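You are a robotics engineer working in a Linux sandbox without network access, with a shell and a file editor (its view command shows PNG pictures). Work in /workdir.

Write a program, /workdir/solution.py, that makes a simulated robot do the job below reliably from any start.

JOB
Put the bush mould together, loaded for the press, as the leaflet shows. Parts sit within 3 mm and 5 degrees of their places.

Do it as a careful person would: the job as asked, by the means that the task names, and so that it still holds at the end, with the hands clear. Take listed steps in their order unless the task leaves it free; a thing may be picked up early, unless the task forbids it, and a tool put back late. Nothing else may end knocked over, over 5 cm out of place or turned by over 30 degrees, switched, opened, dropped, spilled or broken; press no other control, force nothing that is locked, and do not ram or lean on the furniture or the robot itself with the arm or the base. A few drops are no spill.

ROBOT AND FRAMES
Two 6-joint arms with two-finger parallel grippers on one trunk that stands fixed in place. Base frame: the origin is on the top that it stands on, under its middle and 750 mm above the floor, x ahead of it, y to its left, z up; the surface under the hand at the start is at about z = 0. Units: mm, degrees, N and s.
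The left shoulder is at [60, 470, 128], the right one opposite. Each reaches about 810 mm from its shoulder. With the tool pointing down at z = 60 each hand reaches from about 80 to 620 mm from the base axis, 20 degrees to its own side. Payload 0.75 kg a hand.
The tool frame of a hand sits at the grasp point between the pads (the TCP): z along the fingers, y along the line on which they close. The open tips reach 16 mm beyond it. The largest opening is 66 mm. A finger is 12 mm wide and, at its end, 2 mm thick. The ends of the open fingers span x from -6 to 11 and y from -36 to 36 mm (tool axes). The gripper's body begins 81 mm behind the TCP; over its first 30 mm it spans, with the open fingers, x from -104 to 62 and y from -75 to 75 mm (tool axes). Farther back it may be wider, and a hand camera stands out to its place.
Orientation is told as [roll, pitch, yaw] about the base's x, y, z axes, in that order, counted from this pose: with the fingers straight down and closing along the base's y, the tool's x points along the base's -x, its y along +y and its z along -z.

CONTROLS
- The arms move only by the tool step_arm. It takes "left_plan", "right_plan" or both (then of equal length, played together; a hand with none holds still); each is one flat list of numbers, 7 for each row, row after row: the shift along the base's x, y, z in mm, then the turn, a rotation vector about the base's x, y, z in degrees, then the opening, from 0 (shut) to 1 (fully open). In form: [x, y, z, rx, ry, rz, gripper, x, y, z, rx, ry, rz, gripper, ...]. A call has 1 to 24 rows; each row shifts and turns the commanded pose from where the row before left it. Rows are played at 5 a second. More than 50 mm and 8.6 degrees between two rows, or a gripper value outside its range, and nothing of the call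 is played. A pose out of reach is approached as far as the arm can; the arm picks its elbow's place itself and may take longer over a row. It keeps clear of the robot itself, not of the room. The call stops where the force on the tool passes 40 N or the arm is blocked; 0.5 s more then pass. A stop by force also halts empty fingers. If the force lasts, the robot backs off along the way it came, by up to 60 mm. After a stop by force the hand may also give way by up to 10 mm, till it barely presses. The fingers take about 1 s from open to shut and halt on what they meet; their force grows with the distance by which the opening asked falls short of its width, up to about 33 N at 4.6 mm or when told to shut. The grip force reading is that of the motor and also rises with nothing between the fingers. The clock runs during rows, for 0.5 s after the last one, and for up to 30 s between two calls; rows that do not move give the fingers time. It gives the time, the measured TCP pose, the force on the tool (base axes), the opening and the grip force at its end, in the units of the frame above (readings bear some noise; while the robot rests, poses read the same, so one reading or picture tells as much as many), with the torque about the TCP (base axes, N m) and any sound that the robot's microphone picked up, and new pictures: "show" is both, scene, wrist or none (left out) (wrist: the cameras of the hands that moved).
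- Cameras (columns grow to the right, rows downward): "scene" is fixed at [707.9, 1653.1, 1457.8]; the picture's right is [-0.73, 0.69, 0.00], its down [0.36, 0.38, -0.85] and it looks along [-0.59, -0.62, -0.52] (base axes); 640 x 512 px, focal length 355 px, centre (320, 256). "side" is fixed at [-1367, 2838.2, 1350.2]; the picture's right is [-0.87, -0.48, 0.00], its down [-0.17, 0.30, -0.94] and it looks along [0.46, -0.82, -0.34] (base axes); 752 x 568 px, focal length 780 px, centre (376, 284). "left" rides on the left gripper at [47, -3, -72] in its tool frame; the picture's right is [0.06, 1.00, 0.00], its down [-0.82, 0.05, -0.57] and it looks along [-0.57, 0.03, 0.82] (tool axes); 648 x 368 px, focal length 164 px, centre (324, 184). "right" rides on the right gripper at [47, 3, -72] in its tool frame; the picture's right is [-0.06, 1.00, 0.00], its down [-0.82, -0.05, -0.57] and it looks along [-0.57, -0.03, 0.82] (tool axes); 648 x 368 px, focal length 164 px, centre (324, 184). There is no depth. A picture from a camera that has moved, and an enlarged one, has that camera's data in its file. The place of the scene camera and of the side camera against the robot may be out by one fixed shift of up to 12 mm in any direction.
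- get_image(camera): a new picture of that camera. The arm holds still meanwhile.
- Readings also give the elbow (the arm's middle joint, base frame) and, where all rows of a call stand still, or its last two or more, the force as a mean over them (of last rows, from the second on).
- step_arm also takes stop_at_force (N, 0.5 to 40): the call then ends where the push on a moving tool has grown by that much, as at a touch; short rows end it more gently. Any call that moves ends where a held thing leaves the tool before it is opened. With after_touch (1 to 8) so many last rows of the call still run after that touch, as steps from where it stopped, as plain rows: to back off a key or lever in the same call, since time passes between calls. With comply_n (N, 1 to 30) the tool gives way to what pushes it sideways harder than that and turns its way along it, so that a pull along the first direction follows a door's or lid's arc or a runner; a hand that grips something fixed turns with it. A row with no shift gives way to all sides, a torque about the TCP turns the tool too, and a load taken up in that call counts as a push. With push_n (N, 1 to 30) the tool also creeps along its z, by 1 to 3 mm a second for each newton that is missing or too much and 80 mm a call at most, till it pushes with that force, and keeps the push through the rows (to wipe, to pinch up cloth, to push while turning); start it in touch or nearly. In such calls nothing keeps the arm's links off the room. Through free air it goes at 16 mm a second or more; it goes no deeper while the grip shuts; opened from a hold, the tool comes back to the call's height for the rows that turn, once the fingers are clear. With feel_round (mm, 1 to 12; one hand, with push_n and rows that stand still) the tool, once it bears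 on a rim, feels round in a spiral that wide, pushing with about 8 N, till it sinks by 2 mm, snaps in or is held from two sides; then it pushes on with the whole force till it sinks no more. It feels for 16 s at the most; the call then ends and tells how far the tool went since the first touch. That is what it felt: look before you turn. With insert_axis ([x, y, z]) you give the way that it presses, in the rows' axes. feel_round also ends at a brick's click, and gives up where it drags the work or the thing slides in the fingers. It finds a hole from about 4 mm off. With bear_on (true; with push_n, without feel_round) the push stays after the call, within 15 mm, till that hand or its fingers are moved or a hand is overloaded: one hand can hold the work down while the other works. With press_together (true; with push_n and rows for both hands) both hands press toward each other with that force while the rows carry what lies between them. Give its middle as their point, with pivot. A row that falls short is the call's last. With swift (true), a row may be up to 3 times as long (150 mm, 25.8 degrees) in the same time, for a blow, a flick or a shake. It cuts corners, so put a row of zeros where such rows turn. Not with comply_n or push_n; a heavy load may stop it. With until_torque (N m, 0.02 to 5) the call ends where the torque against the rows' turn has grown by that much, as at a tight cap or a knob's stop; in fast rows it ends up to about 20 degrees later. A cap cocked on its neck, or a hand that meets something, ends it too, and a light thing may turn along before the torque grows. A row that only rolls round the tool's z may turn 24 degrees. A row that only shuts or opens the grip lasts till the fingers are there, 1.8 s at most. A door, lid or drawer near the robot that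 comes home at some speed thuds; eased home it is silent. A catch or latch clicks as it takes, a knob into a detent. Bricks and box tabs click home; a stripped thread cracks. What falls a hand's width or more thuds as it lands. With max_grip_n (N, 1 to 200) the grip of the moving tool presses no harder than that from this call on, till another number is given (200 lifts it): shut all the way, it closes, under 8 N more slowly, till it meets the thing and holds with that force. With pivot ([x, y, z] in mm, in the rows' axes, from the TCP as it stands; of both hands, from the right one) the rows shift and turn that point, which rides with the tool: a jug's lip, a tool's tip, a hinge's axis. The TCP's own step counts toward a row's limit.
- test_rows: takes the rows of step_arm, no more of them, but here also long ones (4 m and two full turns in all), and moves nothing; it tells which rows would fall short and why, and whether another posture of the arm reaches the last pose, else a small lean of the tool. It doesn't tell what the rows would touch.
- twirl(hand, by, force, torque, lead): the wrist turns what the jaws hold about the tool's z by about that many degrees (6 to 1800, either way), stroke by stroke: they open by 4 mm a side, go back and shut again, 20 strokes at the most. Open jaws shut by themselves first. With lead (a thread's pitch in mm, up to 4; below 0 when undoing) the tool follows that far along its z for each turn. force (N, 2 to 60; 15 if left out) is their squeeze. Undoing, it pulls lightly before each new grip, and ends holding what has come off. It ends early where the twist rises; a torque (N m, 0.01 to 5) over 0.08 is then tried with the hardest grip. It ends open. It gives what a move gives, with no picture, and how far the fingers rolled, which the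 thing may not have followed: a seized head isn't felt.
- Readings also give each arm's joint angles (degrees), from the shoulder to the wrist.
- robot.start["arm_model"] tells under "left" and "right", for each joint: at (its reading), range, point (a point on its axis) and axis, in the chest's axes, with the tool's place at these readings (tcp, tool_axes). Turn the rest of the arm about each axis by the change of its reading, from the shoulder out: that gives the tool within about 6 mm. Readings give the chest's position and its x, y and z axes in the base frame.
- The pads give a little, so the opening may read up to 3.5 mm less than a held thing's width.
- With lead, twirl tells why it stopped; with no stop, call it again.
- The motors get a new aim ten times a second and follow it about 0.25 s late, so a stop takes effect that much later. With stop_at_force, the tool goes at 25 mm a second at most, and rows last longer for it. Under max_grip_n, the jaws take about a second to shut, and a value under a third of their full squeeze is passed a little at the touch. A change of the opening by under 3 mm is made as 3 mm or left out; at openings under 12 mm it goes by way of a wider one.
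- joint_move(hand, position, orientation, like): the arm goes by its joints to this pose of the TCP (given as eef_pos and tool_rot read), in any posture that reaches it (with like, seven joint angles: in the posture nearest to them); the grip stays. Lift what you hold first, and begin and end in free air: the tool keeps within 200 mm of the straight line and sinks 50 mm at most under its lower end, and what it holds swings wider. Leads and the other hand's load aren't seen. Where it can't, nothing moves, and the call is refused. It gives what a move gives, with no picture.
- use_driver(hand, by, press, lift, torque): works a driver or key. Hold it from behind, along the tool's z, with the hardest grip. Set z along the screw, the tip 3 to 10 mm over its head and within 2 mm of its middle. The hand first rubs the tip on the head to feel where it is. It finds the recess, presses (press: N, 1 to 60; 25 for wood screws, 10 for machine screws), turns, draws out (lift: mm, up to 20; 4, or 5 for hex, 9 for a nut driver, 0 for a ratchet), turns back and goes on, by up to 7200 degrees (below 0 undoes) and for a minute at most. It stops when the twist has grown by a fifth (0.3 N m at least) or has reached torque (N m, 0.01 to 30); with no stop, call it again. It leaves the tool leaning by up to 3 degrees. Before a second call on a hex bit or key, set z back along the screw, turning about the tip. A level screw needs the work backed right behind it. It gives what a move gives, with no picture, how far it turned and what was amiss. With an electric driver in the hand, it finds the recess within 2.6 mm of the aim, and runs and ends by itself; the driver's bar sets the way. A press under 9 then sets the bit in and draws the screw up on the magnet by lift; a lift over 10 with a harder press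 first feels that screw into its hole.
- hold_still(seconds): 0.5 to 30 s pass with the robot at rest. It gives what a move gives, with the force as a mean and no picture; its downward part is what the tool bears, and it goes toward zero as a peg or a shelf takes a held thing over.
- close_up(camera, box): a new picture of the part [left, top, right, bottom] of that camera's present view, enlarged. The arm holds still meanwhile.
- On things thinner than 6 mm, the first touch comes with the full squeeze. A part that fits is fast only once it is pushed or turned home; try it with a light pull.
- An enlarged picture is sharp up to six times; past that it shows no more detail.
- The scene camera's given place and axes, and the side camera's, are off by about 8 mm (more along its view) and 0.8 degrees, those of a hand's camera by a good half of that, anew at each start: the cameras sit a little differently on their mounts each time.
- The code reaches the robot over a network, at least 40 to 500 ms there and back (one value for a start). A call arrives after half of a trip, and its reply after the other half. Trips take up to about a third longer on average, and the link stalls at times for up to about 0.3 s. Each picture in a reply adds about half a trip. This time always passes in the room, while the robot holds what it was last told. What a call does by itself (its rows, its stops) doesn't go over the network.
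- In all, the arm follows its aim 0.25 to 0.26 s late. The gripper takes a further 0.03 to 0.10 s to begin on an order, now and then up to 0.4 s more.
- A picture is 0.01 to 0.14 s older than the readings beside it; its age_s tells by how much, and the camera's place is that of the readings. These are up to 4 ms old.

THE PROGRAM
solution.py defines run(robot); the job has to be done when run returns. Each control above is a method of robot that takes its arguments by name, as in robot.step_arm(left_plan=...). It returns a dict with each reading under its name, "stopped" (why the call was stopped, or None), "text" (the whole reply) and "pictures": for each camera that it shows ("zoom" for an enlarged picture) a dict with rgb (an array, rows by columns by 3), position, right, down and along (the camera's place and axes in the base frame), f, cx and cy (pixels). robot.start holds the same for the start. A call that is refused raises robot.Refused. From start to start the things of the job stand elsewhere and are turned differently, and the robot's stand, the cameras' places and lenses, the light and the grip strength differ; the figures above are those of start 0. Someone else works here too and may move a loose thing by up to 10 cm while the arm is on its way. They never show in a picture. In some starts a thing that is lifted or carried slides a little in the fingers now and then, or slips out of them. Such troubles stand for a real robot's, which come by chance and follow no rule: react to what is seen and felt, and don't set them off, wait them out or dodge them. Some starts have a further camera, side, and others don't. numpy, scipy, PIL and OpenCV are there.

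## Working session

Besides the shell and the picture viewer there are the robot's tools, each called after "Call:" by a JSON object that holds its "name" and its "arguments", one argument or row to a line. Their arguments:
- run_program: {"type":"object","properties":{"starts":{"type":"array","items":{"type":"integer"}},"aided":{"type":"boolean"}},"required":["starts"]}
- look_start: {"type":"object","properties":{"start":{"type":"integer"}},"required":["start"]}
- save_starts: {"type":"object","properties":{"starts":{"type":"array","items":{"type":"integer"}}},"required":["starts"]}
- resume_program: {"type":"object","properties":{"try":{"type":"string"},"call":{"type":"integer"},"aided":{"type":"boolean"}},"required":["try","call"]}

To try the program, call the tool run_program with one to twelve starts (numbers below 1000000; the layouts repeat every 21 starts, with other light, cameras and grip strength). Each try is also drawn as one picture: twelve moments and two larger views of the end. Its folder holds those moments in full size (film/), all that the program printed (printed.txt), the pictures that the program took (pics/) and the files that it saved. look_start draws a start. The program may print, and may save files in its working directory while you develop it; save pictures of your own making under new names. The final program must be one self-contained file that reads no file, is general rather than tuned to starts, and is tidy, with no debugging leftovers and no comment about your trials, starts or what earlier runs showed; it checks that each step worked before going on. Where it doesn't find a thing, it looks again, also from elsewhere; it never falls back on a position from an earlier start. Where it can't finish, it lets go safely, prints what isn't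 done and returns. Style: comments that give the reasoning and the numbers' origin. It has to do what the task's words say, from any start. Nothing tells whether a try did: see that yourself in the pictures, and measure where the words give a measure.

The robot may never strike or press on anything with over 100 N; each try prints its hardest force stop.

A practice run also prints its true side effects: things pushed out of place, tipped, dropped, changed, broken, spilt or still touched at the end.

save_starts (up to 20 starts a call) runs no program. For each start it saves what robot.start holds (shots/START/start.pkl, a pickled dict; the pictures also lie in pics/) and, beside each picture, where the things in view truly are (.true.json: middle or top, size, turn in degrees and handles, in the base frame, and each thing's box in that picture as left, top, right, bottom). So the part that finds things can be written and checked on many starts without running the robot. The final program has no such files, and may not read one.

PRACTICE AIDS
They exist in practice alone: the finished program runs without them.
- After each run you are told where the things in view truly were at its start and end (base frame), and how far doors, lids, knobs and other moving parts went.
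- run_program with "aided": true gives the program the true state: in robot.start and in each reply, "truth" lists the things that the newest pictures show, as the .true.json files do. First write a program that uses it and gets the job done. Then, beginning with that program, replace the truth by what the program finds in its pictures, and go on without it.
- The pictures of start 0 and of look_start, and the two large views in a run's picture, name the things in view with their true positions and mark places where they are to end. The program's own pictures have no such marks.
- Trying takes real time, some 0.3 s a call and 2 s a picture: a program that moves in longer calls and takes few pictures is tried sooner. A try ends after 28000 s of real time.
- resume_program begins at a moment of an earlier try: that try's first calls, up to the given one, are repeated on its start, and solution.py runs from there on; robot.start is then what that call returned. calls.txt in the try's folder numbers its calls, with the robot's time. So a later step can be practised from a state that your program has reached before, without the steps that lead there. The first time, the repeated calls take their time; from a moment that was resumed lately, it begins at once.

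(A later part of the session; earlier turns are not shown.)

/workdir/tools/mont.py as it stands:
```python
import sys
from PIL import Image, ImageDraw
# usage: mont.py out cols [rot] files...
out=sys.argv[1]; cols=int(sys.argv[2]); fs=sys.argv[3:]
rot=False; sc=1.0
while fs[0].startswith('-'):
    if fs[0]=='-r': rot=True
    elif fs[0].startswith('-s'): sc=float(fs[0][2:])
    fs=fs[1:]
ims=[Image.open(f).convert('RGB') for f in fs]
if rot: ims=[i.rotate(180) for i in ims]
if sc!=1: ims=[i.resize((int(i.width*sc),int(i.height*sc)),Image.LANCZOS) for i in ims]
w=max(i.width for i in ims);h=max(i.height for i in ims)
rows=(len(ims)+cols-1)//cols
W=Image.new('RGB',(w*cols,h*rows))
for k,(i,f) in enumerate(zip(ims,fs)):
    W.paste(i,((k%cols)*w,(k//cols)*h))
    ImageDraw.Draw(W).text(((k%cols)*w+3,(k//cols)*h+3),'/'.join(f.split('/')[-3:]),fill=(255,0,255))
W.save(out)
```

```bash
cd /workdir; cat src/50_job.py src/90_run.py
```

```text
# ---------------------------------------------------------------- the job

class Place:
    """Where a part goes, in the base's frame. From `entry` mm above it something guides it."""

    def __init__(self, kind, T, entry):
        self.kind, self.T, self.entry = kind, T, entry
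        self.yaws = np.arange(24) * 15 * DEG if kind.is_round else (0, np.pi)


def leaflet_places():
    """The leaflet's steps 2 to 9. Each begins on the right, where fewer parts can easily be brought."""
    top = BASE.height / 2
    guide_tops, core_tops = (top - HOLE_DEPTH + pin.height for pin in (GUIDE_PIN, CORE_PIN))
    cavity_top = top + CAVITY_PLATE.height
    pot_top = cavity_top + POT_PLATE.height
    charge_top = pot_top - POT_DEPTH + CHARGE.height
    # The plunger plate's holes begin 12 mm above the plunger's face.
    steps = [(GUIDE_PIN, GUIDE_X, top - HOLE_DEPTH, top), (CORE_PIN, CORE_X, top - HOLE_DEPTH, top),
             (TUBE, CORE_X, top, core_tops), (CAVITY_PLATE, [0], top, guide_tops),
             (SHELL, CORE_X, top, cavity_top), (POT_PLATE, [0], cavity_top, guide_tops),
             (CHARGE, CHARGE_X, pot_top - POT_DEPTH, pot_top), (PLUNGER_PLATE, [0], charge_top, guide_tops - 12)]
    return [Place(kind, flat(x, 0, foot + kind.height / 2), mouth - foot) for kind, xs, foot, mouth in steps for x in xs]


def is_plate(kind):
    return kind.length > 100


def room_to_open(kind):
    """An opening that leaves 5 mm on either side of a part."""
    return min(MAX_OPENING, kind.width + 10)


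def upended(T, up):
    """A round part's pose with that end called its top which points along `up`."""
    return T if T[:3, 2] @ up > 0 else T @ pose(np.diag([1.0, -1, -1]))


def grasp(body, yaw, lean):
    """The tool pose that takes a body by its top, and the body's pose in that tool frame."""
    kind, T = body.kind, body.T
    corner = 6 * abs(np.sin(lean))      # a leaning fingertip's corner is that much below its middle
    if tilt_of(T) < 45 * DEG:
        T = upended(T, UP)
        R, depth = T[:3, :3] @ attitude(yaw, lean), kind.bite / 2 - corner
    else:
        R, depth = attitude(np.arctan2(T[1, 2], T[0, 2]) + yaw, lean), min(5, kind.width / 2 - 2 - corner)
        T = upended(T, -R[:, 2] * (1, 1, 0))
    tip = apply(T, (kind.height - kind.bite) / 2 * UP) + R[:, 2] * depth / np.cos(lean)
    tool = pose(R, tip - R @ TIP)
    return tool, Body(kind, inverse(tool) @ T)


class Option:
    """A way to do something, and how easy it is for the arm (see Job.ease)."""

    def __init__(self, ease=-np.inf, **what):
        self.ease = ease
        self.__dict__.update(what)

    def __bool__(self):
        return bool(self.ease > -np.inf)


def easiest(options):
    return max(options, key=lambda option: option.ease, default=Option())


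HOVER = 16.0        # a held part's height over its entry while the camera looks
EASY_ENOUGH = 20.0  # of 21.3: no need to look for a better way


class Job(Bench):
    def __init__(self, robot):
        super().__init__(robot)
        self.to_do = leaflet_places()
        self.stock_known = False

    # -- planning

    def ease(self, arm, tool, kind, rise, bodies):
        """Points for working at a pose and `rise` mm above it: up to 12 for clearance, 4.5 for
        slack in the joints and 4.8 for a bent elbow, which places the tool more precisely."""
        q = arm.solve(tool)
        high = None if q is None else arm.solve(shifted(tool, rise * UP), q)
        if high is None:
            return -np.inf
        hand = hand_solids(tool, room_to_open(kind))
        bottom = lowest(hand)
        # What is lower than the fingertips can't be met on the way down.
        obstacles = Obstacles([solid for solid in solids_of(bodies) if highest([solid]) > bottom - 0.5])
        clear = min(obstacles.clearance(hand), lowest(hand[2:]))
        if clear < 2.5:
            return -np.inf
        return (min(clear, 12) + 0.3 * min(arm.slack(q), arm.slack(high), 15)
                + 0.08 * min(min(q[2], high[2]) / DEG, 60) - (0.02 * abs(q[3]) + 0.004 * abs(q[5])) / DEG)

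    def release_height(self, tool, rim):
        """How far above its place a part is let go, so that the fingertips stay above the rim."""
        return max(0.0, rim + 0.8 - lowest(finger_solids(tool, 0)))

    def support(self):
        """The uppermost plate of the mould, in the base's frame."""
        return [body for body in self.mould if is_plate(body.kind)][-1]

    def plan_seat(self, arm, held, place):
        """How to turn a held part for its place."""
        target = self.base @ place.T
        rim = (self.base @ self.support().T)[2, 3] + self.support().kind.height / 2
        # What the part goes over ends up between the fingers with it.
        bodies = [body for body in self.bodies() if is_plate(body.kind) or norm((body.T - target)[:2, 3]) > 5]
        options = []
        for yaw in place.yaws:
            seat = place.T @ flat(0, 0, 0, yaw)
            tool = self.base @ seat @ inverse(held.T)
            height = self.release_height(tool, rim)
            if height < place.entry - 3:
                ease = self.ease(arm, shifted(tool, height * UP), held.kind, place.entry + HOVER + 8 - height, bodies)
                options.append(Option(ease, seat=seat, height=height))
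        return easiest(options)

    def plan_spot(self, arm, held, spots):
        """How to stand a held part on one of some free spots."""
        kind, options = held.kind, []
        for spot, yaw in itertools.product(spots, np.arange(12) * 30 * DEG):
            T = flat(*spot, 0, yaw) @ kind.rest
            if Obstacles(solids_of(self.bodies())).clearance(solids_of([Body(kind, T)])) > 20:
                options.append(Option(self.ease(arm, T @ inverse(held.T), kind, 50, self.bodies()), T=T))
        return easiest(options)

    def free_spots(self, kind):
        """Places with room round them, those first that are within easy reach of both arms."""
        obstacles = Obstacles(solids_of(self.bodies()))
        disc = post((0, 1, kind.width / 2 + 10), (0, 60, kind.width / 2 + 25))
        spots = [(x, y) for x in range(130, 440, 25) for y in range(-400, 301, 25)
                 if obstacles.clearance([(disc, flat(x, y))]) > 15]
        return sorted(spots, key=lambda spot: abs(spot[1]) + 0.5 * abs(spot[0] - 170))

    def plan_pick(self, body, onward):
        """The arm and grasp for a body; `onward(arm, held)` plans what follows with it."""
        kind, options = body.kind, []
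        others = [other for other in self.bodies() if other is not body]
        upright = tilt_of(body.T) < 45 * DEG
        yaws = np.arange(24) * 15 * DEG if upright and kind.is_round else (0, np.pi)
        # A lying part has to turn by a right angle: half of it before the grasp, half after.
        for lean in (0, 10, 20, -12, 30, -24) if upright else (45, -45, 40, -40, 50):
            for arm in self.arms:
                picks = []
                for yaw in yaws:
                    tool, held = grasp(body, yaw, lean * DEG)
                    ease = self.ease(arm, tool, kind, kind.bite + 45, others)
                    picks.append(Option(ease, arm=arm, body=body, yaw=yaw, lean=lean * DEG, held=held))
                for pick in picks if not upright else [easiest(picks)]:
                    if pick:
                        pick.then = onward(arm, pick.held)
                        pick.ease = (pick.ease + pick.then.ease - 0.1 * abs(lean)) / 2
                        options.append(pick)
            if easiest(options).ease > EASY_ENOUGH - 0.1 * abs(lean) - 1:
                break
        return easiest(options)

    def plan(self, place):
        """The part to fetch for a place: straight there, or else by way of a free spot."""
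        def seat(arm, held):
            return self.plan_seat(arm, held, place)

        parts = [body for body in self.loose if body.kind is place.kind]
        if not parts:
            raise Trouble("no %s is in sight" % place.kind.name)
        # One that has missed its place would be in the way of the next.
        parts = [body for body in parts if (np.abs(apply(inverse(self.base), body.T[:3, 3])[:2])
                                            < (BASE.length / 2, BASE.width / 2)).all()] or parts
        direct = easiest(self.plan_pick(body, seat) for body in parts)
        if direct.ease > 12:
            return direct
        for spot in self.free_spots(place.kind)[:12:2]:
            relay = easiest(self.plan_pick(body, lambda arm, held: self.plan_spot(arm, held, [spot])) for body in parts)
            if relay.ease > direct.ease and self.plan_pick(Body(place.kind, relay.then.T), seat).ease > max(direct.ease, 12):
                return relay
        if not direct:
            raise Trouble("neither arm can bring a %s to its place" % place.kind.name)
        return direct

    # -- picking

    def look_at(self, arm, body):
        """Measure a loose part from close by. It may have been moved since the survey."""
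        kind, others = body.kind, [other for other in self.bodies() if other is not body]
        view = arm.picture(apply(body.T, body.shape.corners()), 18)
        spread = np.r_[0.7 * DEG, 0.7 * DEG, 10 * DEG, 10, 10, 2.5]
        starts = [shifted(body.T, (x, y, 0)) for x, y in ((0, 0), (4, 0), (-4, 0), (0, 4), (0, -4))]
        match = best(fit(body.shape, T, [view], spread, 2.5, 0.3, others, body.T) for T in starts)
        if match.merit() < FOUND or not has_colour(kind, match.T, [view], others):
            raise Surprise("the %s isn't where it was" % kind.name)
        body.T = match.T

    def pick(self, plan):
        arm, body, kind = plan.arm, plan.body, plan.body.kind
        arm.grip = room_to_open(kind)
        self.travel(arm, shifted(grasp(body, plan.yaw, plan.lean)[0], (kind.bite + 25) * UP))
        self.look_at(arm, body)
        tool = grasp(body, plan.yaw, plan.lean)[0]
        over = highest(solids_of([body])) + 3 - lowest(finger_solids(tool, 0))
        arm.approach(shifted(tool, over * UP), [TIP], 1.5)
        arm.slide(shifted(tool, 2.5 * UP), free=False)
        for _ in range(4):
            miss = apply(arm.tool(), TIP) - apply(tool, TIP)
            if norm(miss) > 8:
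                raise Surprise("the fingers met something on their way down to the %s" % kind.name)
            if abs(miss @ tool[:3, 1]) < 0.8 and norm(miss[:2]) < 1.5 and miss[2] < 1.2:
                break
            arm.step(tool, [TIP])
        arm.set_grip(0, rest=2, max_grip_n=15 if kind is CHARGE else 200)
        self.loose.remove(body)
        # The pads centre the part between them.
        T = inverse(arm.tool()) @ (upended(body.T, -tool[:3, 2]) if kind.is_round else body.T)
        arm.hold(Body(kind, shifted(T, -apply(T, (kind.height - kind.bite) / 2 * UP) * (0, 1, 0))))
        self.check_hold(arm)

    def check_hold(self, arm):
        """The opening reads up to 3.5 mm less than a held thing's width."""
        kind = arm.held.kind
        if not -5.5 < arm.opening - kind.width < 2:
            arm.hold(None)
            arm.grip = max(arm.opening + 6, room_to_open(kind))
            raise Surprise("the fingers stand %.1f mm apart, so they don't hold the %s" % (arm.opening, kind.name))

    def look_in_hand(self, arm, view):
        """Measure how the held part sits. The pads leave it free to slide and turn along them.

        Unless it has slipped, it is within a degree and a millimetre of where it was taken. Steel
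        over steel shows faintly, so a pose far from there has to fit clearly better.
        """
        held, axes = arm.held, np.kron(np.eye(2), view.tool[:3, :3])
        T = view.tool @ held.T
        firm, loose = (axes @ np.diag(np.r_[np.array(turns) * DEG, shifts] ** 2) @ axes.T for turns, shifts in
                       (((0.7, 0.7, 0.7), (1, 0.5, 1.5)), ((1.5, 8, 1.5), (5, 0.8, 5))))
        match = fit(held.shape, T, [view], firm, 1, 0.2)
        starts = [T] if match.merit() > 0.68 else [
            nudge(T, np.r_[angle * DEG * view.tool[:3, 1], 0, 0, -drop])
            for drop in (0, 3, 6, 9, 13) for angle in (0, 7, -7, 15, -15)]
        slipped = best(fit(held.shape, start, [view], loose, 2.5, 0.2) for start in starts)
        if slipped.merit() > match.merit() + 0.05:
            match = slipped
        if match.merit() < 0.35:
            raise Trouble("the %s doesn't show between the fingers as it should" % held.kind.name)
        held.T = inverse(view.tool) @ match.T

    # -- placing

    def look_at_mould(self, view, base, others, spread):
        """The base's pose as this picture has it, with all that is built on it."""
        mould = Assembly(self.mould)
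        match = best(fit(mould, base, [view], spread, reach, 0.4, others) for reach in (1.5, 4))
        if match.merit() < 0.45:
            raise Surprise("the mould isn't where it was")
        return match.T

    def aim(self, arm, place):
        """Hover over a place and see the held part and the mould in one picture, so that what
        the arm is off by drops out. Returns the plan and the base's pose as seen."""
        kind = place.kind
        for _ in range(3):
            plan = self.plan_seat(arm, arm.held, place)
            if not plan:
                raise Trouble("the %s can't reach its place as it sits in the hand" % kind.name)
            hover = shifted(self.base @ plan.seat @ inverse(arm.held.T), (place.entry + HOVER) * UP)
            if is_plate(kind):
                # A plate would hide the mould, so it hovers beside it.
                sides = [shifted(hover, side * self.base[:3, 1] + 10 * UP) for side in (80, -80)]
                hover = max(sides, key=lambda T: self.ease(arm, T, kind, 10, self.bodies()))
            self.travel(arm, hover)
            self.check_hold(arm)
            before = arm.held.T
            around = apply(self.base @ place.T, cuboid((-45, 45), (-30, 30), (0, 12)).corners)
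            view = arm.picture(None if is_plate(kind) else np.vstack([around, apply(arm.tool() @ before, kind.shape.corners())]), 4)
            self.look_in_hand(arm, view)
            load = [Body(kind, view.tool @ arm.held.T)]
            base = self.look_at_mould(view, self.base, load, np.r_[1.5 * DEG, 1.5 * DEG, 3 * DEG, 6, 6, 4])
            if norm((base - self.base)[:2, 3]) > 4:
                self.base = level(base)
            if not is_plate(kind):
                # The plate that takes the part has a play of its own on the guide pins.
                support = self.support()
                others = load + [body for body in self.built(base) if body.kind is not support.kind]
                spread = np.r_[[0.3 * DEG] * 3, 0.8, 0.8, 0.5]
                base = fit(support.shape, base @ support.T, [view], spread, 1.2, 0.2, others).T @ inverse(support.T)
            if norm(gap(arm.held.T, before)[:3]) < 6 * DEG:
                return plan, base
        raise Trouble("the %s keeps turning in the fingers" % kind.name)

    def lower(self, arm, goal):
        """Down along the tool's own line to the height of `goal`; tells whether it got there.

        The soft joints push with about 1.5 N for each mm that the command lies beyond what the
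        part meets; a chamfer may need 15 N to draw it in. The push is taken off afterwards.
        """
        line = arm.tool()
        for extra in (0, 2, 7):
            arm.slide(shifted(line, (goal[2, 3] - line[2, 3] - extra) * UP), free=False)
            arrived = arm.tool()[2, 3] < goal[2, 3] + 1.5
            if arrived:
                break
        if extra:
            arm.follow([arm.q], free=False)
        return arrived

    def let_go(self, arm):
        kind = arm.held.kind
        arm.hold(None)
        arm.set_grip(room_to_open(kind), rest=2)
        arm.slide(shifted(arm.tool(), (kind.bite + 14) * UP), free=False)

    def insert(self, arm, place):
        """Put the held part in its place; returns the base's pose as this arm saw it."""
        kind = place.kind
        for _ in range(4):
            plan, base = self.aim(arm, place)
            seated = base @ plan.seat @ inverse(arm.held.T)

            def above(height):
                return shifted(seated, height * base[:3, 2])

            if is_plate(kind):
                arm.slide(above(place.entry + HOVER + 6), 16)
            leading = apply(arm.held.T, [(x, 0, -kind.height / 2) for x in (GUIDE_X if is_plate(kind) else [0])])
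            arm.approach(above(place.entry + 2.5), leading, 0.8 if is_plate(kind) else 0.5)
            self.check_hold(arm)
            arm.step(above(place.entry - 2), leading, free=False)
            # 7 mm in, a part is past the chamfers (2.5 mm at most) and can't fall out.
            engaged = max(place.entry - 7, plan.height)
            if not self.lower(arm, above(engaged)):
                print("The %s stopped at the mouth of its place." % kind.name)
                arm.slide(shifted(arm.tool(), HOVER * UP), free=False)
                continue
            if arm.tool()[2, 3] > above(plan.height + 1)[2, 3]:
                self.lower(arm, above(plan.height))
            self.check_hold(arm)
            self.let_go(arm)
            return base, plan.seat
        raise Trouble("the %s doesn't go in" % kind.name)

    def verify(self, arm, place, base, seat):
        """Measure the part against the mould. If it sits well it joins it; else it is loose again."""
        kind = place.kind
        around = apply(base @ seat, cuboid((-45, 45), (-45, 45), (0, kind.height / 2)).corners)
        view = arm.picture(None if is_plate(kind) else around, 4)
        base = self.look_at_mould(view, base, [Body(kind, base @ seat)], np.r_[[0.5 * DEG] * 3, 1.5, 1.5, 1.5])
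        play = 3.0 if kind is CHARGE else 0.8
        spread = np.r_[3 * DEG, 3 * DEG, play * DEG, play, play, 8]
        heights = np.arange(0, place.entry + 3, 5.0)
        match = best(fit(kind.shape, shifted(base @ seat, h * UP), [view], spread, 2.0, 0.25, self.built(base)) for h in heights)
        off = gap(inverse(base) @ match.T, seat)
        if match.merit() < 0.35:
            raise Surprise("the %s doesn't show in its place" % kind.name)
        if norm(off[3:]) > 2.4 or norm(off[:2] if kind.is_round else off[:3]) > 4 * DEG:
            self.loose.append(Body(kind, self.base @ inverse(base) @ match.T))
            raise Trouble("the %s sits %.1f mm and %.1f degrees off its place" % (kind.name, norm(off[3:]), norm(off[:3]) / DEG))
        self.mould.append(Body(kind, seat))

    def stand(self, arm, plan):
        """Stand the held part on the top, as `plan_spot` planned it."""
        kind = arm.held.kind
        self.travel(arm, shifted(plan.T @ inverse(arm.held.T), 30 * UP))
        self.check_hold(arm)
        self.look_in_hand(arm, arm.picture(apply(arm.tool() @ arm.held.T, kind.shape.corners()), 15))
        tool = plan.T @ inverse(arm.held.T)
        arm.approach(shifted(tool, 3 * UP), [TIP], 3)
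        arm.step(shifted(tool, -1.5 * UP), [TIP], free=False)
        self.loose.append(Body(kind, flat(*(arm.tool() @ arm.held.T)[:2, 3], 0, yaw_of(plan.T)) @ kind.rest))
        self.let_go(arm)

    def empty_hand(self, arm):
        """Stand what a hand holds on a free spot, or else lay it down there as it hangs."""
        self.check_hold(arm)
        spots = sorted(self.free_spots(arm.held.kind), key=lambda spot: norm(spot - arm.tool()[:2, 3]))
        for spot in spots[:30:3]:
            plan = self.plan_spot(arm, arm.held, [spot])
            if plan.ease > 12:
                return self.stand(arm, plan)
        for spot in spots:
            tool = pose(arm.tool()[:3, :3], (*spot, 0))
            tool = shifted(tool, -lowest(hand_solids(tool, arm.opening, arm.held)) * UP)
            if self.ease(arm, tool, arm.held.kind, 50, self.bodies()) > 0:
                self.travel(arm, shifted(tool, 30 * UP))
                self.lower(arm, tool)
                self.stock_known = False
                return self.let_go(arm)
        raise Trouble("there is no spot to put down the %s" % arm.held.kind.name)

    # -- the whole

    def fill(self, place):
        """One try at a place."""
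        for arm in self.arms:
            if arm.held:
                self.empty_hand(arm)
        if not self.stock_known or not any(body.kind is place.kind for body in self.loose):
            self.take_stock([later.kind for later in self.to_do])
            self.stock_known = True
        for _ in range(3):
            plan = self.plan(place)
            self.pick(plan)
            if hasattr(plan.then, "seat"):
                return self.verify(plan.arm, place, *self.insert(plan.arm, place))
            self.stand(plan.arm, plan.then)
        raise Trouble("the %s doesn't get any nearer to its place" % place.kind.name)

    def assemble(self):
        self.calibrate()
        while self.to_do:
            self.persist(self.fill, 8, self.to_do[0])
            self.to_do.pop(0)

    def persist(self, action, tries, *arguments):
        for left in reversed(range(tries)):
            try:
                return action(*arguments)
            except (Trouble, self.robot.Refused) as trouble:
                if not left:
                    raise Trouble(trouble)
                print("Trying again: %s." % trouble)
                if isinstance(trouble, Surprise):
                    self.stock_known = False

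    def withdraw(self, arm):
        if arm.held:
            self.empty_hand(arm)
        self.park(arm)


def run(robot):
    job = Job(robot)
    try:
        job.assemble()
        print("The mould is together and loaded.")
    except Trouble as trouble:
        print("Stopping, as %s. Not in the mould: %s." % (trouble, ", ".join(place.kind.name for place in job.to_do)))
    for arm in job.arms:
        try:
            job.persist(job.withdraw, 3, arm)
        except Trouble as trouble:
            print("The %s hand isn't clear: %s." % (arm.name, trouble))
```

```bash
cd /workdir; cat dev/rec.py dev/trace.py dev/tail_job.py dev/offline.py dev/replay.py dev/calls.py
```

```text
# ================================================================ dev only
import pickle, time, traceback, os
np.set_printoptions(precision=2, suppress=True, linewidth=200)
class Recorder:
    """logs every call; pictures are kept as png bytes"""
    def __init__(s, robot):
        s._r = robot; s.start = robot.start; s.Refused = robot.Refused; s.log = []; s.truth = robot.start.get('truth'); s.tag = ''
        s.f = open('log.pkl', 'wb'); pickle.dump(s.pack(robot.start), s.f)
    def pack(s, r):
        r = dict(r)
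        if r.get('pictures'):
            r['pictures'] = {k: dict(v, rgb=cv2.imencode('.png', np.asarray(v['rgb']))[1]) for k, v in r['pictures'].items()}
        return r
    def __getattr__(s, name):
        def call(**kw):
            r = getattr(s._r, name)(**kw)
            s.last = r; s.log.append(name)
            if r.get('truth') is not None: s.truth = r['truth']
            pickle.dump((name, kw, s.pack(r), s.tag), s.f); s.f.flush()
            return r
        return call
# tracing: wraps Job methods, prints what they measured, saves annotated pictures
TR = dict(n=0, dir='ann', t0=time.time(), robot=None, fits=[])
def _say(*a): print('[%4d %4.0fs]' % (len(TR['robot'].log) if hasattr(TR['robot'], 'f') else TR['robot'].i, time.time() - TR['t0']), *a, flush=True)
def _fmt(g): return '%s deg %s mm' % ((g[:3] / DEG).round(1), g[3:].round(1))
_fit = fit
def fit(shape, T, views, spread, reach=2.0, slop=0.25, others=(), prior=None):
    m = _fit(shape, T, views, spread, reach, slop, others, prior)
    if len(views) == 1: TR['fits'].append((shape, m, views[0], others, reach))
    return m
def _flush(name):
    fits, TR['fits'] = TR['fits'], []
    views = list(dict.fromkeys(f[2] for f in fits)); out = []
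    for v in views:
        im = v.rgb.copy()
        for shape in dict.fromkeys(f[0] for f in fits if f[2] is v):
            _, m, _, others, _ = max((f for f in fits if f[0] is shape and f[2] is v), key=lambda f: f[1].merit())
            out.append('%.2f/%d' % (m.merit(), m.count))
            P, uv, n = v.samples(shape, m.T, others)
            if len(P):
                off, st = v.edge_peaks(uv, n, 4); w = (st * np.exp(-.5 * (off / max(1, .25 * v.scale(m.T[:3, 3]))) ** 2)).max(1)
                for p, k in zip(uv, w): cv2.circle(im, (int(round(p[0])), int(round(p[1]))), 1, (0, 255, 0) if k > .4 else (255, 0, 0), -1)
        im = im[::-1, ::-1].copy(); cv2.putText(im, '%03d %s' % (TR['n'], name), (4, 16), 0, .5, (255, 0, 255), 1, cv2.LINE_AA)
        os.makedirs(TR['dir'], exist_ok=True); cv2.imwrite('%s/%03d_%s.jpg' % (TR['dir'], TR['n'], name.replace(' ', '_')), im[..., ::-1], [1, 92]); TR['n'] += 1
    return '#%d merits %s' % (TR['n'] - 1, ' '.join(out))
def _wrap(cls, name, after=None, before=None):
    f = getattr(cls, name)
    def g(self, *a, **k):
        ctx = before(self, *a) if before else None
        try: r = f(self, *a, **k)
        except Trouble as e:
            _say('  !', name, e, _flush(name + ' FAIL') if TR['fits'] else ''); raise
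        if after: after(self, r, ctx, *a)
        return r
    setattr(cls, name, g)
def _cal(s, r, c): TR['fits'] = []; _say('calibrated', s.base[:2, 3].round(1), round(yaw_of(s.base) / DEG, 1), [(a.errors / np.r_[[DEG]*9, 1, 1, 1, [DEG]*3, 1, 1, 1]).round(1).tolist() for a in s.arms])
_wrap(Bench, 'calibrate', _cal)
def _id(s, r, c, *a): TR['fits'] = []; _say('stock: missing', [k.name for k in r], s.base[:2, 3].round(1), [(b.kind.name, b.T[:3, 3].round().astype(int).tolist()) + (('lying',) if tilt_of(b.T) > .5 else ()) for b in s.scenery + s.loose])
_wrap(Bench, 'identify', _id)
_wrap(Job, 'plan', lambda s, p, c, pl: _say('PLAN', pl.kind.name, pl.T[0, 3], p.arm.name, 'from', p.body.T[:2, 3].round(), 'ease %.1f/%.1f lean %d' % (p.ease, p.then.ease, round(p.lean / DEG)), '' if hasattr(p.then, 'seat') else 'RELAY'))
_wrap(Job, 'look_at', lambda s, r, c, arm, b: _say('  look', _fmt(gap(b.T, c)), _flush('look ' + b.kind.name)), lambda s, arm, b: b.T)
_wrap(Job, 'pick', lambda s, r, c, p: _say('  picked: opening %.1f' % p.arm.opening, 'off', _fmt(gap(p.arm.held.T, grasp(p.body, p.yaw, p.lean)[1].T))))
_wrap(Job, 'look_in_hand', lambda s, r, c, arm, *a: _say('  in hand', _fmt(gap(arm.held.T, c))), lambda s, arm, *a: arm.held.T)
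_wrap(Job, 'aim', lambda s, r, c, arm, pl: _say('  aim: base', _fmt(gap(r[1], s.base)), _flush('aim ' + pl.kind.name), (arm.q / DEG).round()))
_wrap(Arm, 'approach', lambda s, r, c, T, *a: None)
_wrap(Arm, 'step', lambda s, r, c, T, P, *a: _say('    step off %.2f' % s.off_line(T, P), _fmt(gap(s.tool(), T)), 'F', s.force))
_wrap(Job, 'lower', lambda s, r, c, arm, T: _say('  lower:', r, _fmt(gap(arm.tool(), T)), 'F', arm.force))
def _ver(s, r, c, arm, pl, base, seat):
    fits = TR['fits']; b = best(f[1] for f in fits if isinstance(f[0], Assembly)); m = best(f[1] for f in fits if f[0] is pl.kind.shape)
    _say('  OK', pl.kind.name, _fmt(gap(inverse(b.T) @ m.T, seat)), 'base', _fmt(gap(b.T, base)), _flush('verify ' + pl.kind.name))
_wrap(Job, 'verify', _ver)
_wrap(Job, 'stand', lambda s, r, c, *a: _say('  stood', _flush('stand')))
_wrap(Bench, 'travel')
_run = run
def run(robot):
    robot = TR['robot'] = Recorder(robot); TR['t0'] = time.time()
    try: _run(robot)
    except Exception: traceback.print_exc(); print(traceback.format_exc())
    _say('end')
# load the sources as one module for offline work
import glob,pickle,sys,time,os
_src=''.join(open(f).read() for f in sorted(glob.glob('/workdir/src/[0-8]*.py')))
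exec(compile(_src,'/workdir/dev/_all.py','exec'))
open('/workdir/dev/_all.py','w').write(_src)
np.set_printoptions(precision=2,suppress=True,linewidth=200)
class FakeRobot:
    def __init__(s,start): s.start=start
def tile(ims,cols):
    ims=list(ims)
    while len(ims)%cols: ims.append(np.zeros_like(ims[0]))
    return np.vstack([np.hstack(ims[i:i+cols]) for i in range(0,len(ims),cols)])
def show(ims,cols=3,name='/tmp/v.png'): cv2.imwrite(name,tile(ims,cols)[...,::-1])
def draw(view,shape,T,others=(),im=None,col=None):
    im=view.rgb.copy() if im is None else im
    P,uv,n=view.samples(shape,T,others)
    if len(P)==0: return im
    off,st=view.edge_peaks(uv,n,3);w=(st*np.exp(-.5*off**2)).max(1)
    for p,k in zip(uv,w):
        if 0<=p[0]<647 and 0<=p[1]<367: cv2.circle(im,(int(round(p[0])),int(round(p[1]))),1,col or ((0,255,0) if k>.4 else (255,0,0)),-1)
    return im
def label(im,t): cv2.putText(im,t,(4,16),0,.5,(255,0,255),1,cv2.LINE_AA);return im
def unpack(r):
    if r.get('pictures'):
        r['pictures']={k:dict(v,rgb=cv2.imdecode(v['rgb'],1)) for k,v in r['pictures'].items()}
    return r
def load(run,pics=True):
    f=open(glob.glob(f'/workdir/runs/{run}*/log.pkl')[0] if '/' not in run else run,'rb');start=unpack(pickle.load(f));log=[]
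    while True:
        try: n,kw,r,tag=pickle.load(f)
        except Exception: break
        log.append((n,kw,unpack(r) if pics else r,tag))
    return start,log
class Replay:
    class Refused(Exception): pass
    def __init__(s,run): s.start,s.log=load(run);s.i=0
    def __getattr__(s,name):
        def call(**kw):
            n,k,r,tag=s.log[s.i]
            if n!=name: raise RuntimeError(f'replay diverged at {s.i}: {name} vs {n}')
            s.i+=1;s.last=r;return r
        return call
def views_of(run,errors=None):
    """all views of a log: list of (index, tag, view); arms calibrated from the untagged pictures"""
    start,log=load(run);rb=FakeRobot(start);arms={n:Arm(rb,n) for n in('left','right')};V=[]
    for i,(n,kw,r,tag) in enumerate(log):
        if 'left_eef_pos' in r:
            for a in arms.values():
                if a.name+'_plan' in kw or kw.get('hand')==a.name: a.read(r)
        elif n in('close_up','get_image'):
            v=View(arms[kw['camera']],list(r['pictures'].values())[0]);v.truth=r.get('truth');V.append((i,tag,v))
    cache=f'/workdir/dev/cal_{run}.pkl'
    if not os.path.exists(cache):
        B=None;S=[];F=[]
        for i,tag,v in V:
            if tag: break
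            v.update()
            if v.f<170: 
                m=best(fit(BASE.shape,T,[v],ROUGH,6) for T in candidates(BASE.shape,BASE.rest,np.pi,[v],*BENCH,4));guess=m.T
                if B is None and m.merit()>.55: B=flat(*m.T[:2,3],12,yaw_of(m.T))
                continue
            if v.free.mean()<.75 and abs(v.centre[0]-324)<30 and v.centre[1]>100 and v.centre[1]<270:
                sh=fingertips_shape(v.opening)
                m=best(fit(sh,v.tool@pose(p=d),[v],np.r_[[0.5*DEG]*3,5,5,5],3,.2,None,v.tool) for d in itertools.product((-4,0,4),(-4,0,4),(-4,4)))
                if m.score>.72: F.append(sighting(v,m));continue
            m=best(fit(BASE.shape,T,[v],ROUGH,k) for T in candidates(BASE.shape,BASE.rest,np.pi,[v],B[:2,3]-30,B[:2,3]+30,2)+[B] for k in(2,5))
            if m.merit()>.6:
                m.T=m.T if m.T[:3,0]@B[:3,0]>0 else m.T@flat(0,0,0,np.pi)
                S.append(sighting(v,m));B=calibrate(list(arms.values()),S,F,B)
        B=calibrate(list(arms.values()),S,F,B);print(run,len(S),len(F))
        pickle.dump((B,[a.errors for a in arms.values()]),open(cache,'wb'))
    B,E=pickle.load(open(cache,'rb'))
    for a,e in zip(arms.values(),E): a.set_errors(e)
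    for _,_,v in V: v.update()
    return start,log,arms,B,V
# python3 dev/replay.py RUN : re-runs the run's own program on its log (same sources needed)
from offline import *
import traceback
exec(open('/workdir/dev/trace.py').read())
if __name__=='__main__':
    r=TR['robot']=Replay(sys.argv[1]);TR['dir']='/tmp/ann';Job(r).assemble()
from offline import *
start,log=load(sys.argv[1],False);a,b=int(sys.argv[2]),int(sys.argv[3]);last={}
for i,(n,kw,r,tag) in enumerate(log[:b]):
    h='left' if 'left_plan' in kw or kw.get('hand')=='left' else 'right'
    if n in('step_arm','joint_move'):
        p=np.array(r[h+'_eef_pos']);q=np.array(r[h+'_joint angles'])[JOINTS]
        if i>=a:
            rows=np.reshape(kw.get(h+'_plan',[0]*7),(-1,7))
            print(i+1,h[0],'rows',len(rows),'cmd',rows[:,:3].sum(0).round(1),'went',(p-last[h][0]).round(1),'dq',(q-last[h][1]).round(1),'F',r[h+'_contact_force'],'open',r[h+'_opening'],r['stopped'] or '')
        last[h]=p,q
    elif i>=a: print(i+1,n)
```

```bash
cd /workdir; cat runs/012_start0/printed.txt | cut -c1-260 | tail -120; ls runs/012_start0/ann | tail -20; ls runs/012_start0 pics shots
```

```text
[ 232  392s]   in hand [-0.1 -0.  -0. ] deg [-0.2  0.2 -0. ] mm
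[ 232  392s]   aim: base [ 0.1 -0.   0. ] deg [-0.1  0.8  0.2] mm #19 merits 0.61/221 0.73/276 0.75/83 [67. 47. 41.  2. 92.  2.]
[ 234  396s]     step off 0.64 [ 0.9  0.3 -0.1] deg [ 0.6  0.1 -5.4] mm F [ 1.4 -3.7  1.2]
[ 235  398s]     step off 0.97 [0.7 0.6 0.1] deg [-0.6 -0.8 -2.5] mm F [-2.4  6.5 -0.4]
[ 236  399s]     step off 0.52 [0.8 0.3 0.1] deg [ 0.6 -0.3 -2.8] mm F [0.5 1.5 0.5]
[ 237  400s]     step off 1.81 [1.2 0.6 0.1] deg [-0.4  1.2 -1.9] mm F [-0.9  3.5 -0.3]
[ 238  402s]     step off 2.31 [0.2 0.3 0.1] deg [ 0.3 -2.4 -2.1] mm F [ 0.1 -1.7  1. ]
[ 239  403s]     step off 0.62 [ 0.9  0.5 -0.3] deg [-0.1  0.2 -2.1] mm F [-0.9  0.6 -0.8]
[ 240  405s]   lower: True [ 0.9  0.4 -0.3] deg [-0.   0.1  0.4] mm F [ 2.5 -5.7  2.5]
[ 244  414s]   lower: True [ 0.3  0.2 -0.5] deg [ 0.4 -0.6 -0.6] mm F [ 2.3 -4.8  6. ]
[ 247  418s]   OK inner tube [-0.4 -0.1  0. ] deg [ 0.4  0.2 -1. ] mm base [-0.2 -0.1 -0.2] deg [ 0.  -0.3 -0. ] mm #20 merits 0.74/426 0.63/244
[ 247  418s] PLAN inner tube -47.0 left from [341. 298.] ease 20.7/20.1 lean 0 
[ 249  423s]   look [-0.2 -0.2  0.1] deg [ 1.  -0.4 -0.6] mm #21 merits 0.69/263
[ 251  426s]     step off 0.61 [-0.3 -0.1  0.2] deg [-0.5  0.5  1.1] mm F [-1.9  1.2  1. ]
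[ 252  427s]     step off 0.15 [-0.3  0.2 -0.2] deg [0.2 0.1 0.1] mm F [0.4 0.2 2.1]
[ 254  428s]     step off 0.75 [ 0.2 -0.1 -0.1] deg [ 0.2 -0.8 -0.6] mm F [1.6 0.6 2.5]
[ 255  430s]   picked: opening 17.5 off [ 0.3 -0.1 -0.1] deg [ 0.7 -0.  -0.7] mm
[ 258  439s]   in hand [0.3 0.1 0. ] deg [-0.2  0.2  0.4] mm
[ 258  439s]   aim: base [0.3 0.  0. ] deg [0.2 0.3 0.2] mm #22 merits 0.58/226 0.73/332 0.68/67 [ 67.  36.  64.   1.  82. -13.]
[ 260  443s]     step off 0.39 [-0.3 -0.3  0.1] deg [0.1 0.4 1.1] mm F [-0.3 -0.3  2.4]
[ 261  444s]     step off 0.50 [-0.3 -0.1 -0.2] deg [-0.4  0.5 -0.7] mm F [ 0.6 -0.5  2.1]
[ 262  446s]     step off 1.01 [ 0.1 -0.  -0.2] deg [-0.7  0.7 -0.5] mm F [-2.1  4.6  0.7]
[ 263  449s]   lower: True [ 0.2 -0.1 -0.2] deg [-0.6  0.1  0.7] mm F [ 0.7 -0.7  2.6]
[ 264  452s]   lower: True [ 0.2 -0.2 -0.2] deg [-0.4 -0.1  1.4] mm F [ 0.7 -1.8  2.8]
[ 267  456s]   OK inner tube [-1.1 -0.9 -0. ] deg [ 0.5  0.2 -0.5] mm base [-0.2  0.   0. ] deg [-0.1 -0.4 -0.4] mm #23 merits 0.71/468 0.58/257
[ 267  456s] PLAN cavity plate 0.0 right from [132. -79.] ease 21.1/21.1 lean 0 
[ 271  465s]   look [ 0.3 -0.3 -0.2] deg [-0.1  0.9 -2.1] mm #24 merits 0.80/345
[ 273  467s]     step off 0.73 [ 0.1 -0.  -0.1] deg [ 0.1  0.7 -0.4] mm F [0.1 0.4 2.8]
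[ 274  468s]     step off 0.79 [-0.  -0.3  0.1] deg [ 0.7 -0.3  0.5] mm F [-0.1  0.5  2.8]
[ 276  470s]     step off 0.71 [-0.2  0.2  0. ] deg [ 0.3 -0.6 -0.4] mm F [0.  0.7 1.8]
[ 277  473s]   picked: opening 55.7 off [ 0.3 -0.1 -0.1] deg [-0.9 -0.  -1. ] mm
[ 279  478s]   in hand [-0.1  0.2  0. ] deg [-0.2 -0.1 -0.6] mm
[ 279  478s]   aim: base [-0.1  0.2 -0. ] deg [-0.3  0.3  0. ] mm #25 merits 0.81/323 0.70/694 [ 75.  15.  87.  -4.  75. -26.]
[ 282  485s]     step off 0.87 [-0.1 -0.   0.1] deg [-0.   0.9  0.2] mm F [ 0.   0.4 -1.9]
[ 283  486s]     step off 1.10 [-0.2 -0.   0.1] deg [-0.9 -0.4 -3.4] mm F [ 1.   3.2 -4. ]
[ 284  487s]     step off 1.22 [-0.2  0.   0.1] deg [-0.9 -0.5 -3.6] mm F [-1.8 -2.5 -4.3]
[ 285  489s]     step off 0.67 [-0.2 -0.3 -0.2] deg [ 0.2 -0.3 -4. ] mm F [-0.6 -2.2 -4.9]
[ 286  490s]     step off 0.29 [-0.2 -0.2  0.1] deg [ 0.1 -0.   0.1] mm F [-2.8 -6.7 -5.6]
[ 289  496s]   lower: True [ 0.  -0.3  0.2] deg [0.5 1.5 0.7] mm F [-3.5 -7.  -6. ]
[ 293  509s]   lower: True [ 0.2 -0.5 -0.3] deg [ 0.6  1.1 -0.1] mm F [-1.3 -2.8 -3.7]
[ 296  513s]   OK cavity plate [ 0.7  0.2 -0. ] deg [-0.7  0.5 -0.4] mm base [-0.1  0.  -0.3] deg [ 0.1  0.3 -0. ] mm #26 merits 0.75/902 0.87/321
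[ 296  515s] PLAN outer shell 47.0 left from [276. 205.] ease 19.3/18.3 lean 10 
[ 300  523s]   look [0.1 0.2 0.2] deg [ 0.5 -0.5  0.8] mm #27 merits 0.69/307
[ 302  525s]     step off 0.43 [ 0.1  0.  -0.3] deg [ 0.4  0.1 -0.4] mm F [0.8 0.4 2.6]
[ 303  526s]     step off 0.57 [-0.1 -0.   0.4] deg [ 0.3  0.5 -0.1] mm F [0.3 0.1 2.2]
[ 305  527s]     step off 0.83 [-0.  -0.1 -0.1] deg [ 0.7 -0.4 -1.1] mm F [ 0.3 -1.3  3. ]
[ 306  529s]   picked: opening 34.5 off [ 0.1  0.  -0.1] deg [ 0.6 -0.  -1.3] mm
[ 309  539s]   in hand [ 0.  0. -0.] deg [0.2 0.2 0.1] mm
[ 309  539s]   aim: base [-0.1  0.1 -0.1] deg [ 0.4  1.  -0.7] mm #28 merits 0.45/279 0.63/453 0.71/125 [68. 53. 32.  1. 87.  3.]
[ 311  543s]     step off 1.31 [ 0.2 -0.  -0.1] deg [-1.2  0.4 -0.8] mm F [  6.6 -16.9   1. ]
[ 312  545s]     step off 0.71 [ 0.  -0.4  0.2] deg [ 0.5 -0.1  0.1] mm F [  7.1 -16.1   0. ]
[ 313  546s]     step off 1.61 [0.1 0.1 0.3] deg [-1.5  0.3  0.2] mm F [ 1.7 -4.  -3.3]
[ 314  547s]     step off 1.66 [-0.2 -0.7 -0.1] deg [ 1.2 -0.5  4.1] mm F [  4.7 -10.4   0.5]
[ 315  548s]     step off 0.44 [-0.  -0.2 -0.1] deg [-0.5 -0.2 -1.6] mm F [  4.7 -14.5   0.2]
[ 316  550s]     step off 1.35 [-0.4 -0.4  0.2] deg [ 0.4 -1.   3.4] mm F [  4.1 -11.1   0. ]
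[ 320  569s]   lower: False [-1.5 -1.   0.5] deg [ 3.6 -8.2  7.3] mm F [ 0.2 -0.5  9.1]
The outer shell stopped at the mouth of its place.
[ 323  578s]   in hand [ 0.2  2.  -0. ] deg [ 0.2 -0.  -0.1] mm
[ 323  579s]   aim: base [-0.   0.1 -0. ] deg [ 0.7  1.2 -0.6] mm #29 merits 0.48/278 0.63/455 0.72/123 [69. 53. 31.  1. 87.  3.]
[ 325  584s]     step off 2.27 [ 0.1 -0.3  0.1] deg [ 1.6  1.3 -1.1] mm F [  5.7 -14.6   0.2]
[ 326  585s]     step off 0.79 [-0.3  0.2 -0.4] deg [-0.6 -0.2 -0.7] mm F [  6.1 -14.7   0.3]
[ 327  587s]     step off 0.75 [-0.1  0.2  0.1] deg [-0.3  0.7 -0.2] mm F [ 2.5 -5.4 -2.5]
[ 328  588s]     step off 0.70 [-0.2  0.2  0.1] deg [-0.2  0.7  0.6] mm F [ 1.1 -5.1 -2.3]
[ 329  590s]     step off 0.45 [-0.2 -0.1 -0.2] deg [0.3 0.4 1.3] mm F [ 2.7 -6.8 -1.1]
[ 330  591s]     step off 1.32 [-0.7 -0.1  0.1] deg [ 0.6 -0.8  2.3] mm F [  4.2 -12.4  -0.3]
[ 334  614s]   lower: False [-1.2 -0.1 -0. ] deg [-0.4 -2.1  4.2] mm F [-2.   7.4  3. ]
The outer shell stopped at the mouth of its place.
[ 337  626s]   in hand [-0.2 -4.3  0. ] deg [ 0.7  0.1 -1.3] mm
[ 337  626s]   aim: base [-0.1  0.3 -0. ] deg [ 0.4 -0.2 -0.3] mm #30 merits 0.48/276 0.62/462 0.70/124 [69. 49. 39.  0. 81.  4.]
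[ 339  632s]     step off 0.83 [-0.2 -0.2  0. ] deg [-0.2 -0.7  4.1] mm F [-0.5  2.3 -3.8]
[ 340  634s]     step off 0.55 [0.4 0.2 0.1] deg [-0.4  0.1 -3.7] mm F [  5.3 -13.3  -0.5]
[ 341  635s]     step off 1.55 [-0.3 -0.   0.1] deg [ 0.  -1.4  2.4] mm F [  4.4 -11.1  -0.6]
[ 342  637s]     step off 1.08 [-0.   0.   0.1] deg [-0.7  0.9  1.2] mm F [-0.8  1.3 -2.9]
[ 343  638s]     step off 0.24 [-0.4 -0.1  0.1] deg [-0.2  0.1  4.3] mm F [-1.6  4.2 -2.7]
[ 343  638s]   ! approach the left hand meets something on its way down 
Trying again: the left hand meets something on its way down.
[ 345  647s]   in hand [-0.1  0.   0. ] deg [-0.  0.  0.] mm
[ 347  651s]     step off 0.65 [-0.4 -0.1  0. ] deg [ 0.6 -0.1  2. ] mm F [-1.3  4.2  1.6]
[ 348  652s]     step off 0.57 [-0.1 -0.   0. ] deg [ 0.4 -0.4 -2.2] mm F [-0.3  3.4  0.5]
[ 349  653s]     step off 0.98 [-0.2 -0.1  0. ] deg [ 0.5 -0.8  2.1] mm F [0.2 0.3 1.8]
[ 351  656s]   stood #31 merits 0.49/276
[ 376  701s] stock: missing [] [264.9 -50.1] [('pin block', [399, -17, 10]), ('leaflet', [504, -40, 2]), ('pot plate', [331, -286, 10]), ('plunger plate', [433, -371, 10]), ('rubber charge', [366, 161, 6]), ('rubber charge', [354, 250, 6]), ('outer shell', [48
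[ 376  701s] PLAN outer shell 47.0 right from [ 180. -126.] ease 21.1/21.1 lean 0 
[ 378  714s]   look [0.1 0.1 1.4] deg [-0.   0.4 -1.4] mm #32 merits 0.67/302
[ 380  716s]     step off 0.56 [-0.3 -0.  -0. ] deg [-0.3 -0.4  0.6] mm F [0.3 1.4 1.4]
[ 381  717s]     step off 0.49 [ 0.4 -0.3  0.2] deg [-0.   0.4 -0.3] mm F [0.  0.3 1.9]
[ 383  719s]     step off 0.07 [-0.3  0.1  0.5] deg [-0.1  0.1 -0.1] mm F [-0.1  1.7  2.5]
[ 384  721s]   picked: opening 35.0 off [ 0.1 -0.2  0.4] deg [ 0.4 -0.  -0.3] mm
[ 386  728s]   in hand [0.2 0.1 0. ] deg [-0.1 -0.2  0.3] mm
[ 386  728s]   aim: base [-0.   0.1 -0.2] deg [ 0.5  0.6 -0.3] mm #33 merits 0.53/301 0.69/252 0.64/85 [ 63.  18.  92.  -4.  67. -38.]
[ 388  732s]     step off 1.19 [-0.1  0.  -0.1] deg [-0.7  1.  -0. ] mm F [0.2 1.4 1.7]
[ 389  734s]     step off 0.72 [-0.1  0.1  0. ] deg [-0.7  0.1  0.2] mm F [-0.2  0.1  2.5]
[ 390  735s]     step off 0.80 [-0.1  0.1  0. ] deg [ 0.4 -0.6 -0.5] mm F [0.9 1.7 2.4]
[ 391  736s]     step off 0.84 [-0.1  0.1 -0. ] deg [ 0.4 -0.7 -0.8] mm F [0.3 0.4 2.9]
[ 392  738s]     step off 1.01 [0.4 0.7 0. ] deg [-0.6  0.2 -0.9] mm F [-1.1  0.   1.9]
[ 393  741s]     step off 1.54 [0.7 0.3 0.1] deg [0.5 1.1 2. ] mm F [-0.3 -0.4  7.9]
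[ 397  760s]   lower: False [ 1.3 -0.3 -0.2] deg [0.7 2.9 4.8] mm F [-2.2 -4.1  3.9]
The outer shell stopped at the mouth of its place.
[ 400  769s]   in hand [ 0.3 -2.   0. ] deg [ 0.7 -0.  -2.1] mm
[ 400  769s]   aim: base [0.3 0.  0. ] deg [ 0.8  1.9 -0.4] mm #34 merits 0.52/302 0.53/231 0.66/78 [ 63.  19.  92.  -5.  68. -38.]
[ 402  772s]     step off 0.30 [ 0.  -0.3 -0.2] deg [-0.4  0.  -0.3] mm F [-0.2 -0.1  1. ]
[ 403  774s]     step off 0.05 [-0.2 -0.3  0. ] deg [-0.2  0.1  0.1] mm F [0.2 0.6 1.8]
[ 404  777s]     step off 0.59 [-0.2 -0.4  0.1] deg [0.3 0.4 2. ] mm F [-0.1 -0.5 10.8]
[ 408  798s]   lower: True [-0.2 -0.5  0.3] deg [ 0.3 -0.4 -4.8] mm F [-1.5 -2.1  9.7]
[ 409  803s]   lower: True [-0.2 -0.5  0.2] deg [ 0.4 -0.5  1.2] mm F [-1.4 -1.2 11.3]
[ 412  815s]   ! verify the outer shell sits 6.2 mm and 3.2 degrees off its place #35 merits 0.58/795 0.48/253
Trying again: the outer shell sits 6.2 mm and 3.2 degrees off its place.
[ 412  822s]   ! plan neither arm can bring a outer shell to its place 
Trying again: neither arm can bring a outer shell to its place.
[ 412  829s]   ! plan neither arm can bring a outer shell to its place 
Trying again: neither arm can bring a outer shell to its place.
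[ 412  835s]   ! plan neither arm can bring a outer shell to its place 
Trying again: neither arm can bring a outer shell to its place.
[ 412  842s]   ! plan neither arm can bring a outer shell to its place 
Trying again: neither arm can bring a outer shell to its place.
[ 412  849s]   ! plan neither arm can bring a outer shell to its place 
Trying again: neither arm can bring a outer shell to its place.
[ 412  855s]   ! plan neither arm can bring a outer shell to its place 
Stopping, as neither arm can bring a outer shell to its place. Not in the mould: outer shell, outer shell, outer shell, pot plate, rubber charge, rubber charge, plunger plate.
[ 415  876s] end
016_aim_inner_tube.jpg
017_verify_inner_tube.jpg
018_look_inner_tube.jpg
019_aim_inner_tube.jpg
020_verify_inner_tube.jpg
021_look_inner_tube.jpg
022_aim_inner_tube.jpg
023_verify_inner_tube.jpg
024_look_cavity_plate.jpg
025_aim_cavity_plate.jpg
026_verify_cavity_plate.jpg
027_look_outer_shell.jpg
028_aim_outer_shell.jpg
029_aim_outer_shell.jpg
030_aim_outer_shell.jpg
031_stand.jpg
032_look_outer_shell.jpg
033_aim_outer_shell.jpg
034_aim_outer_shell.jpg
035_verify_FAIL.jpg
pics:

runs/012_start0:
ann
calls.txt
film
film.png
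log.pkl
pics
printed.txt
solution.py

shots:
0
1
10
11
12
13
14
15
16
17
18
19
2
3
4
5
6
7
8
9
```

View /workdir/start0/pics/000_scene.png

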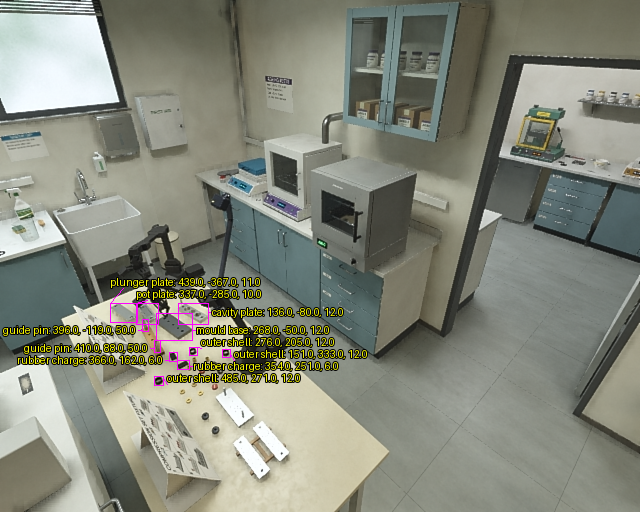

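```bash
cd /workdir; ls runs/012_start5/ann | tail -8; python3 tools/mont.py /tmp/v.png 2 runs/012_start0/ann/03[2-5]*.jpg $(ls runs/012_start5/ann/*.jpg | tail -2)
```

```text
023_aim_inner_tube.jpg
024_verify_inner_tube.jpg
025_look_cavity_plate.jpg
026_aim_cavity_plate.jpg
027_verify_cavity_plate.jpg
028_look_outer_shell.jpg
029_aim_outer_shell.jpg
030_verify_FAIL.jpg
```

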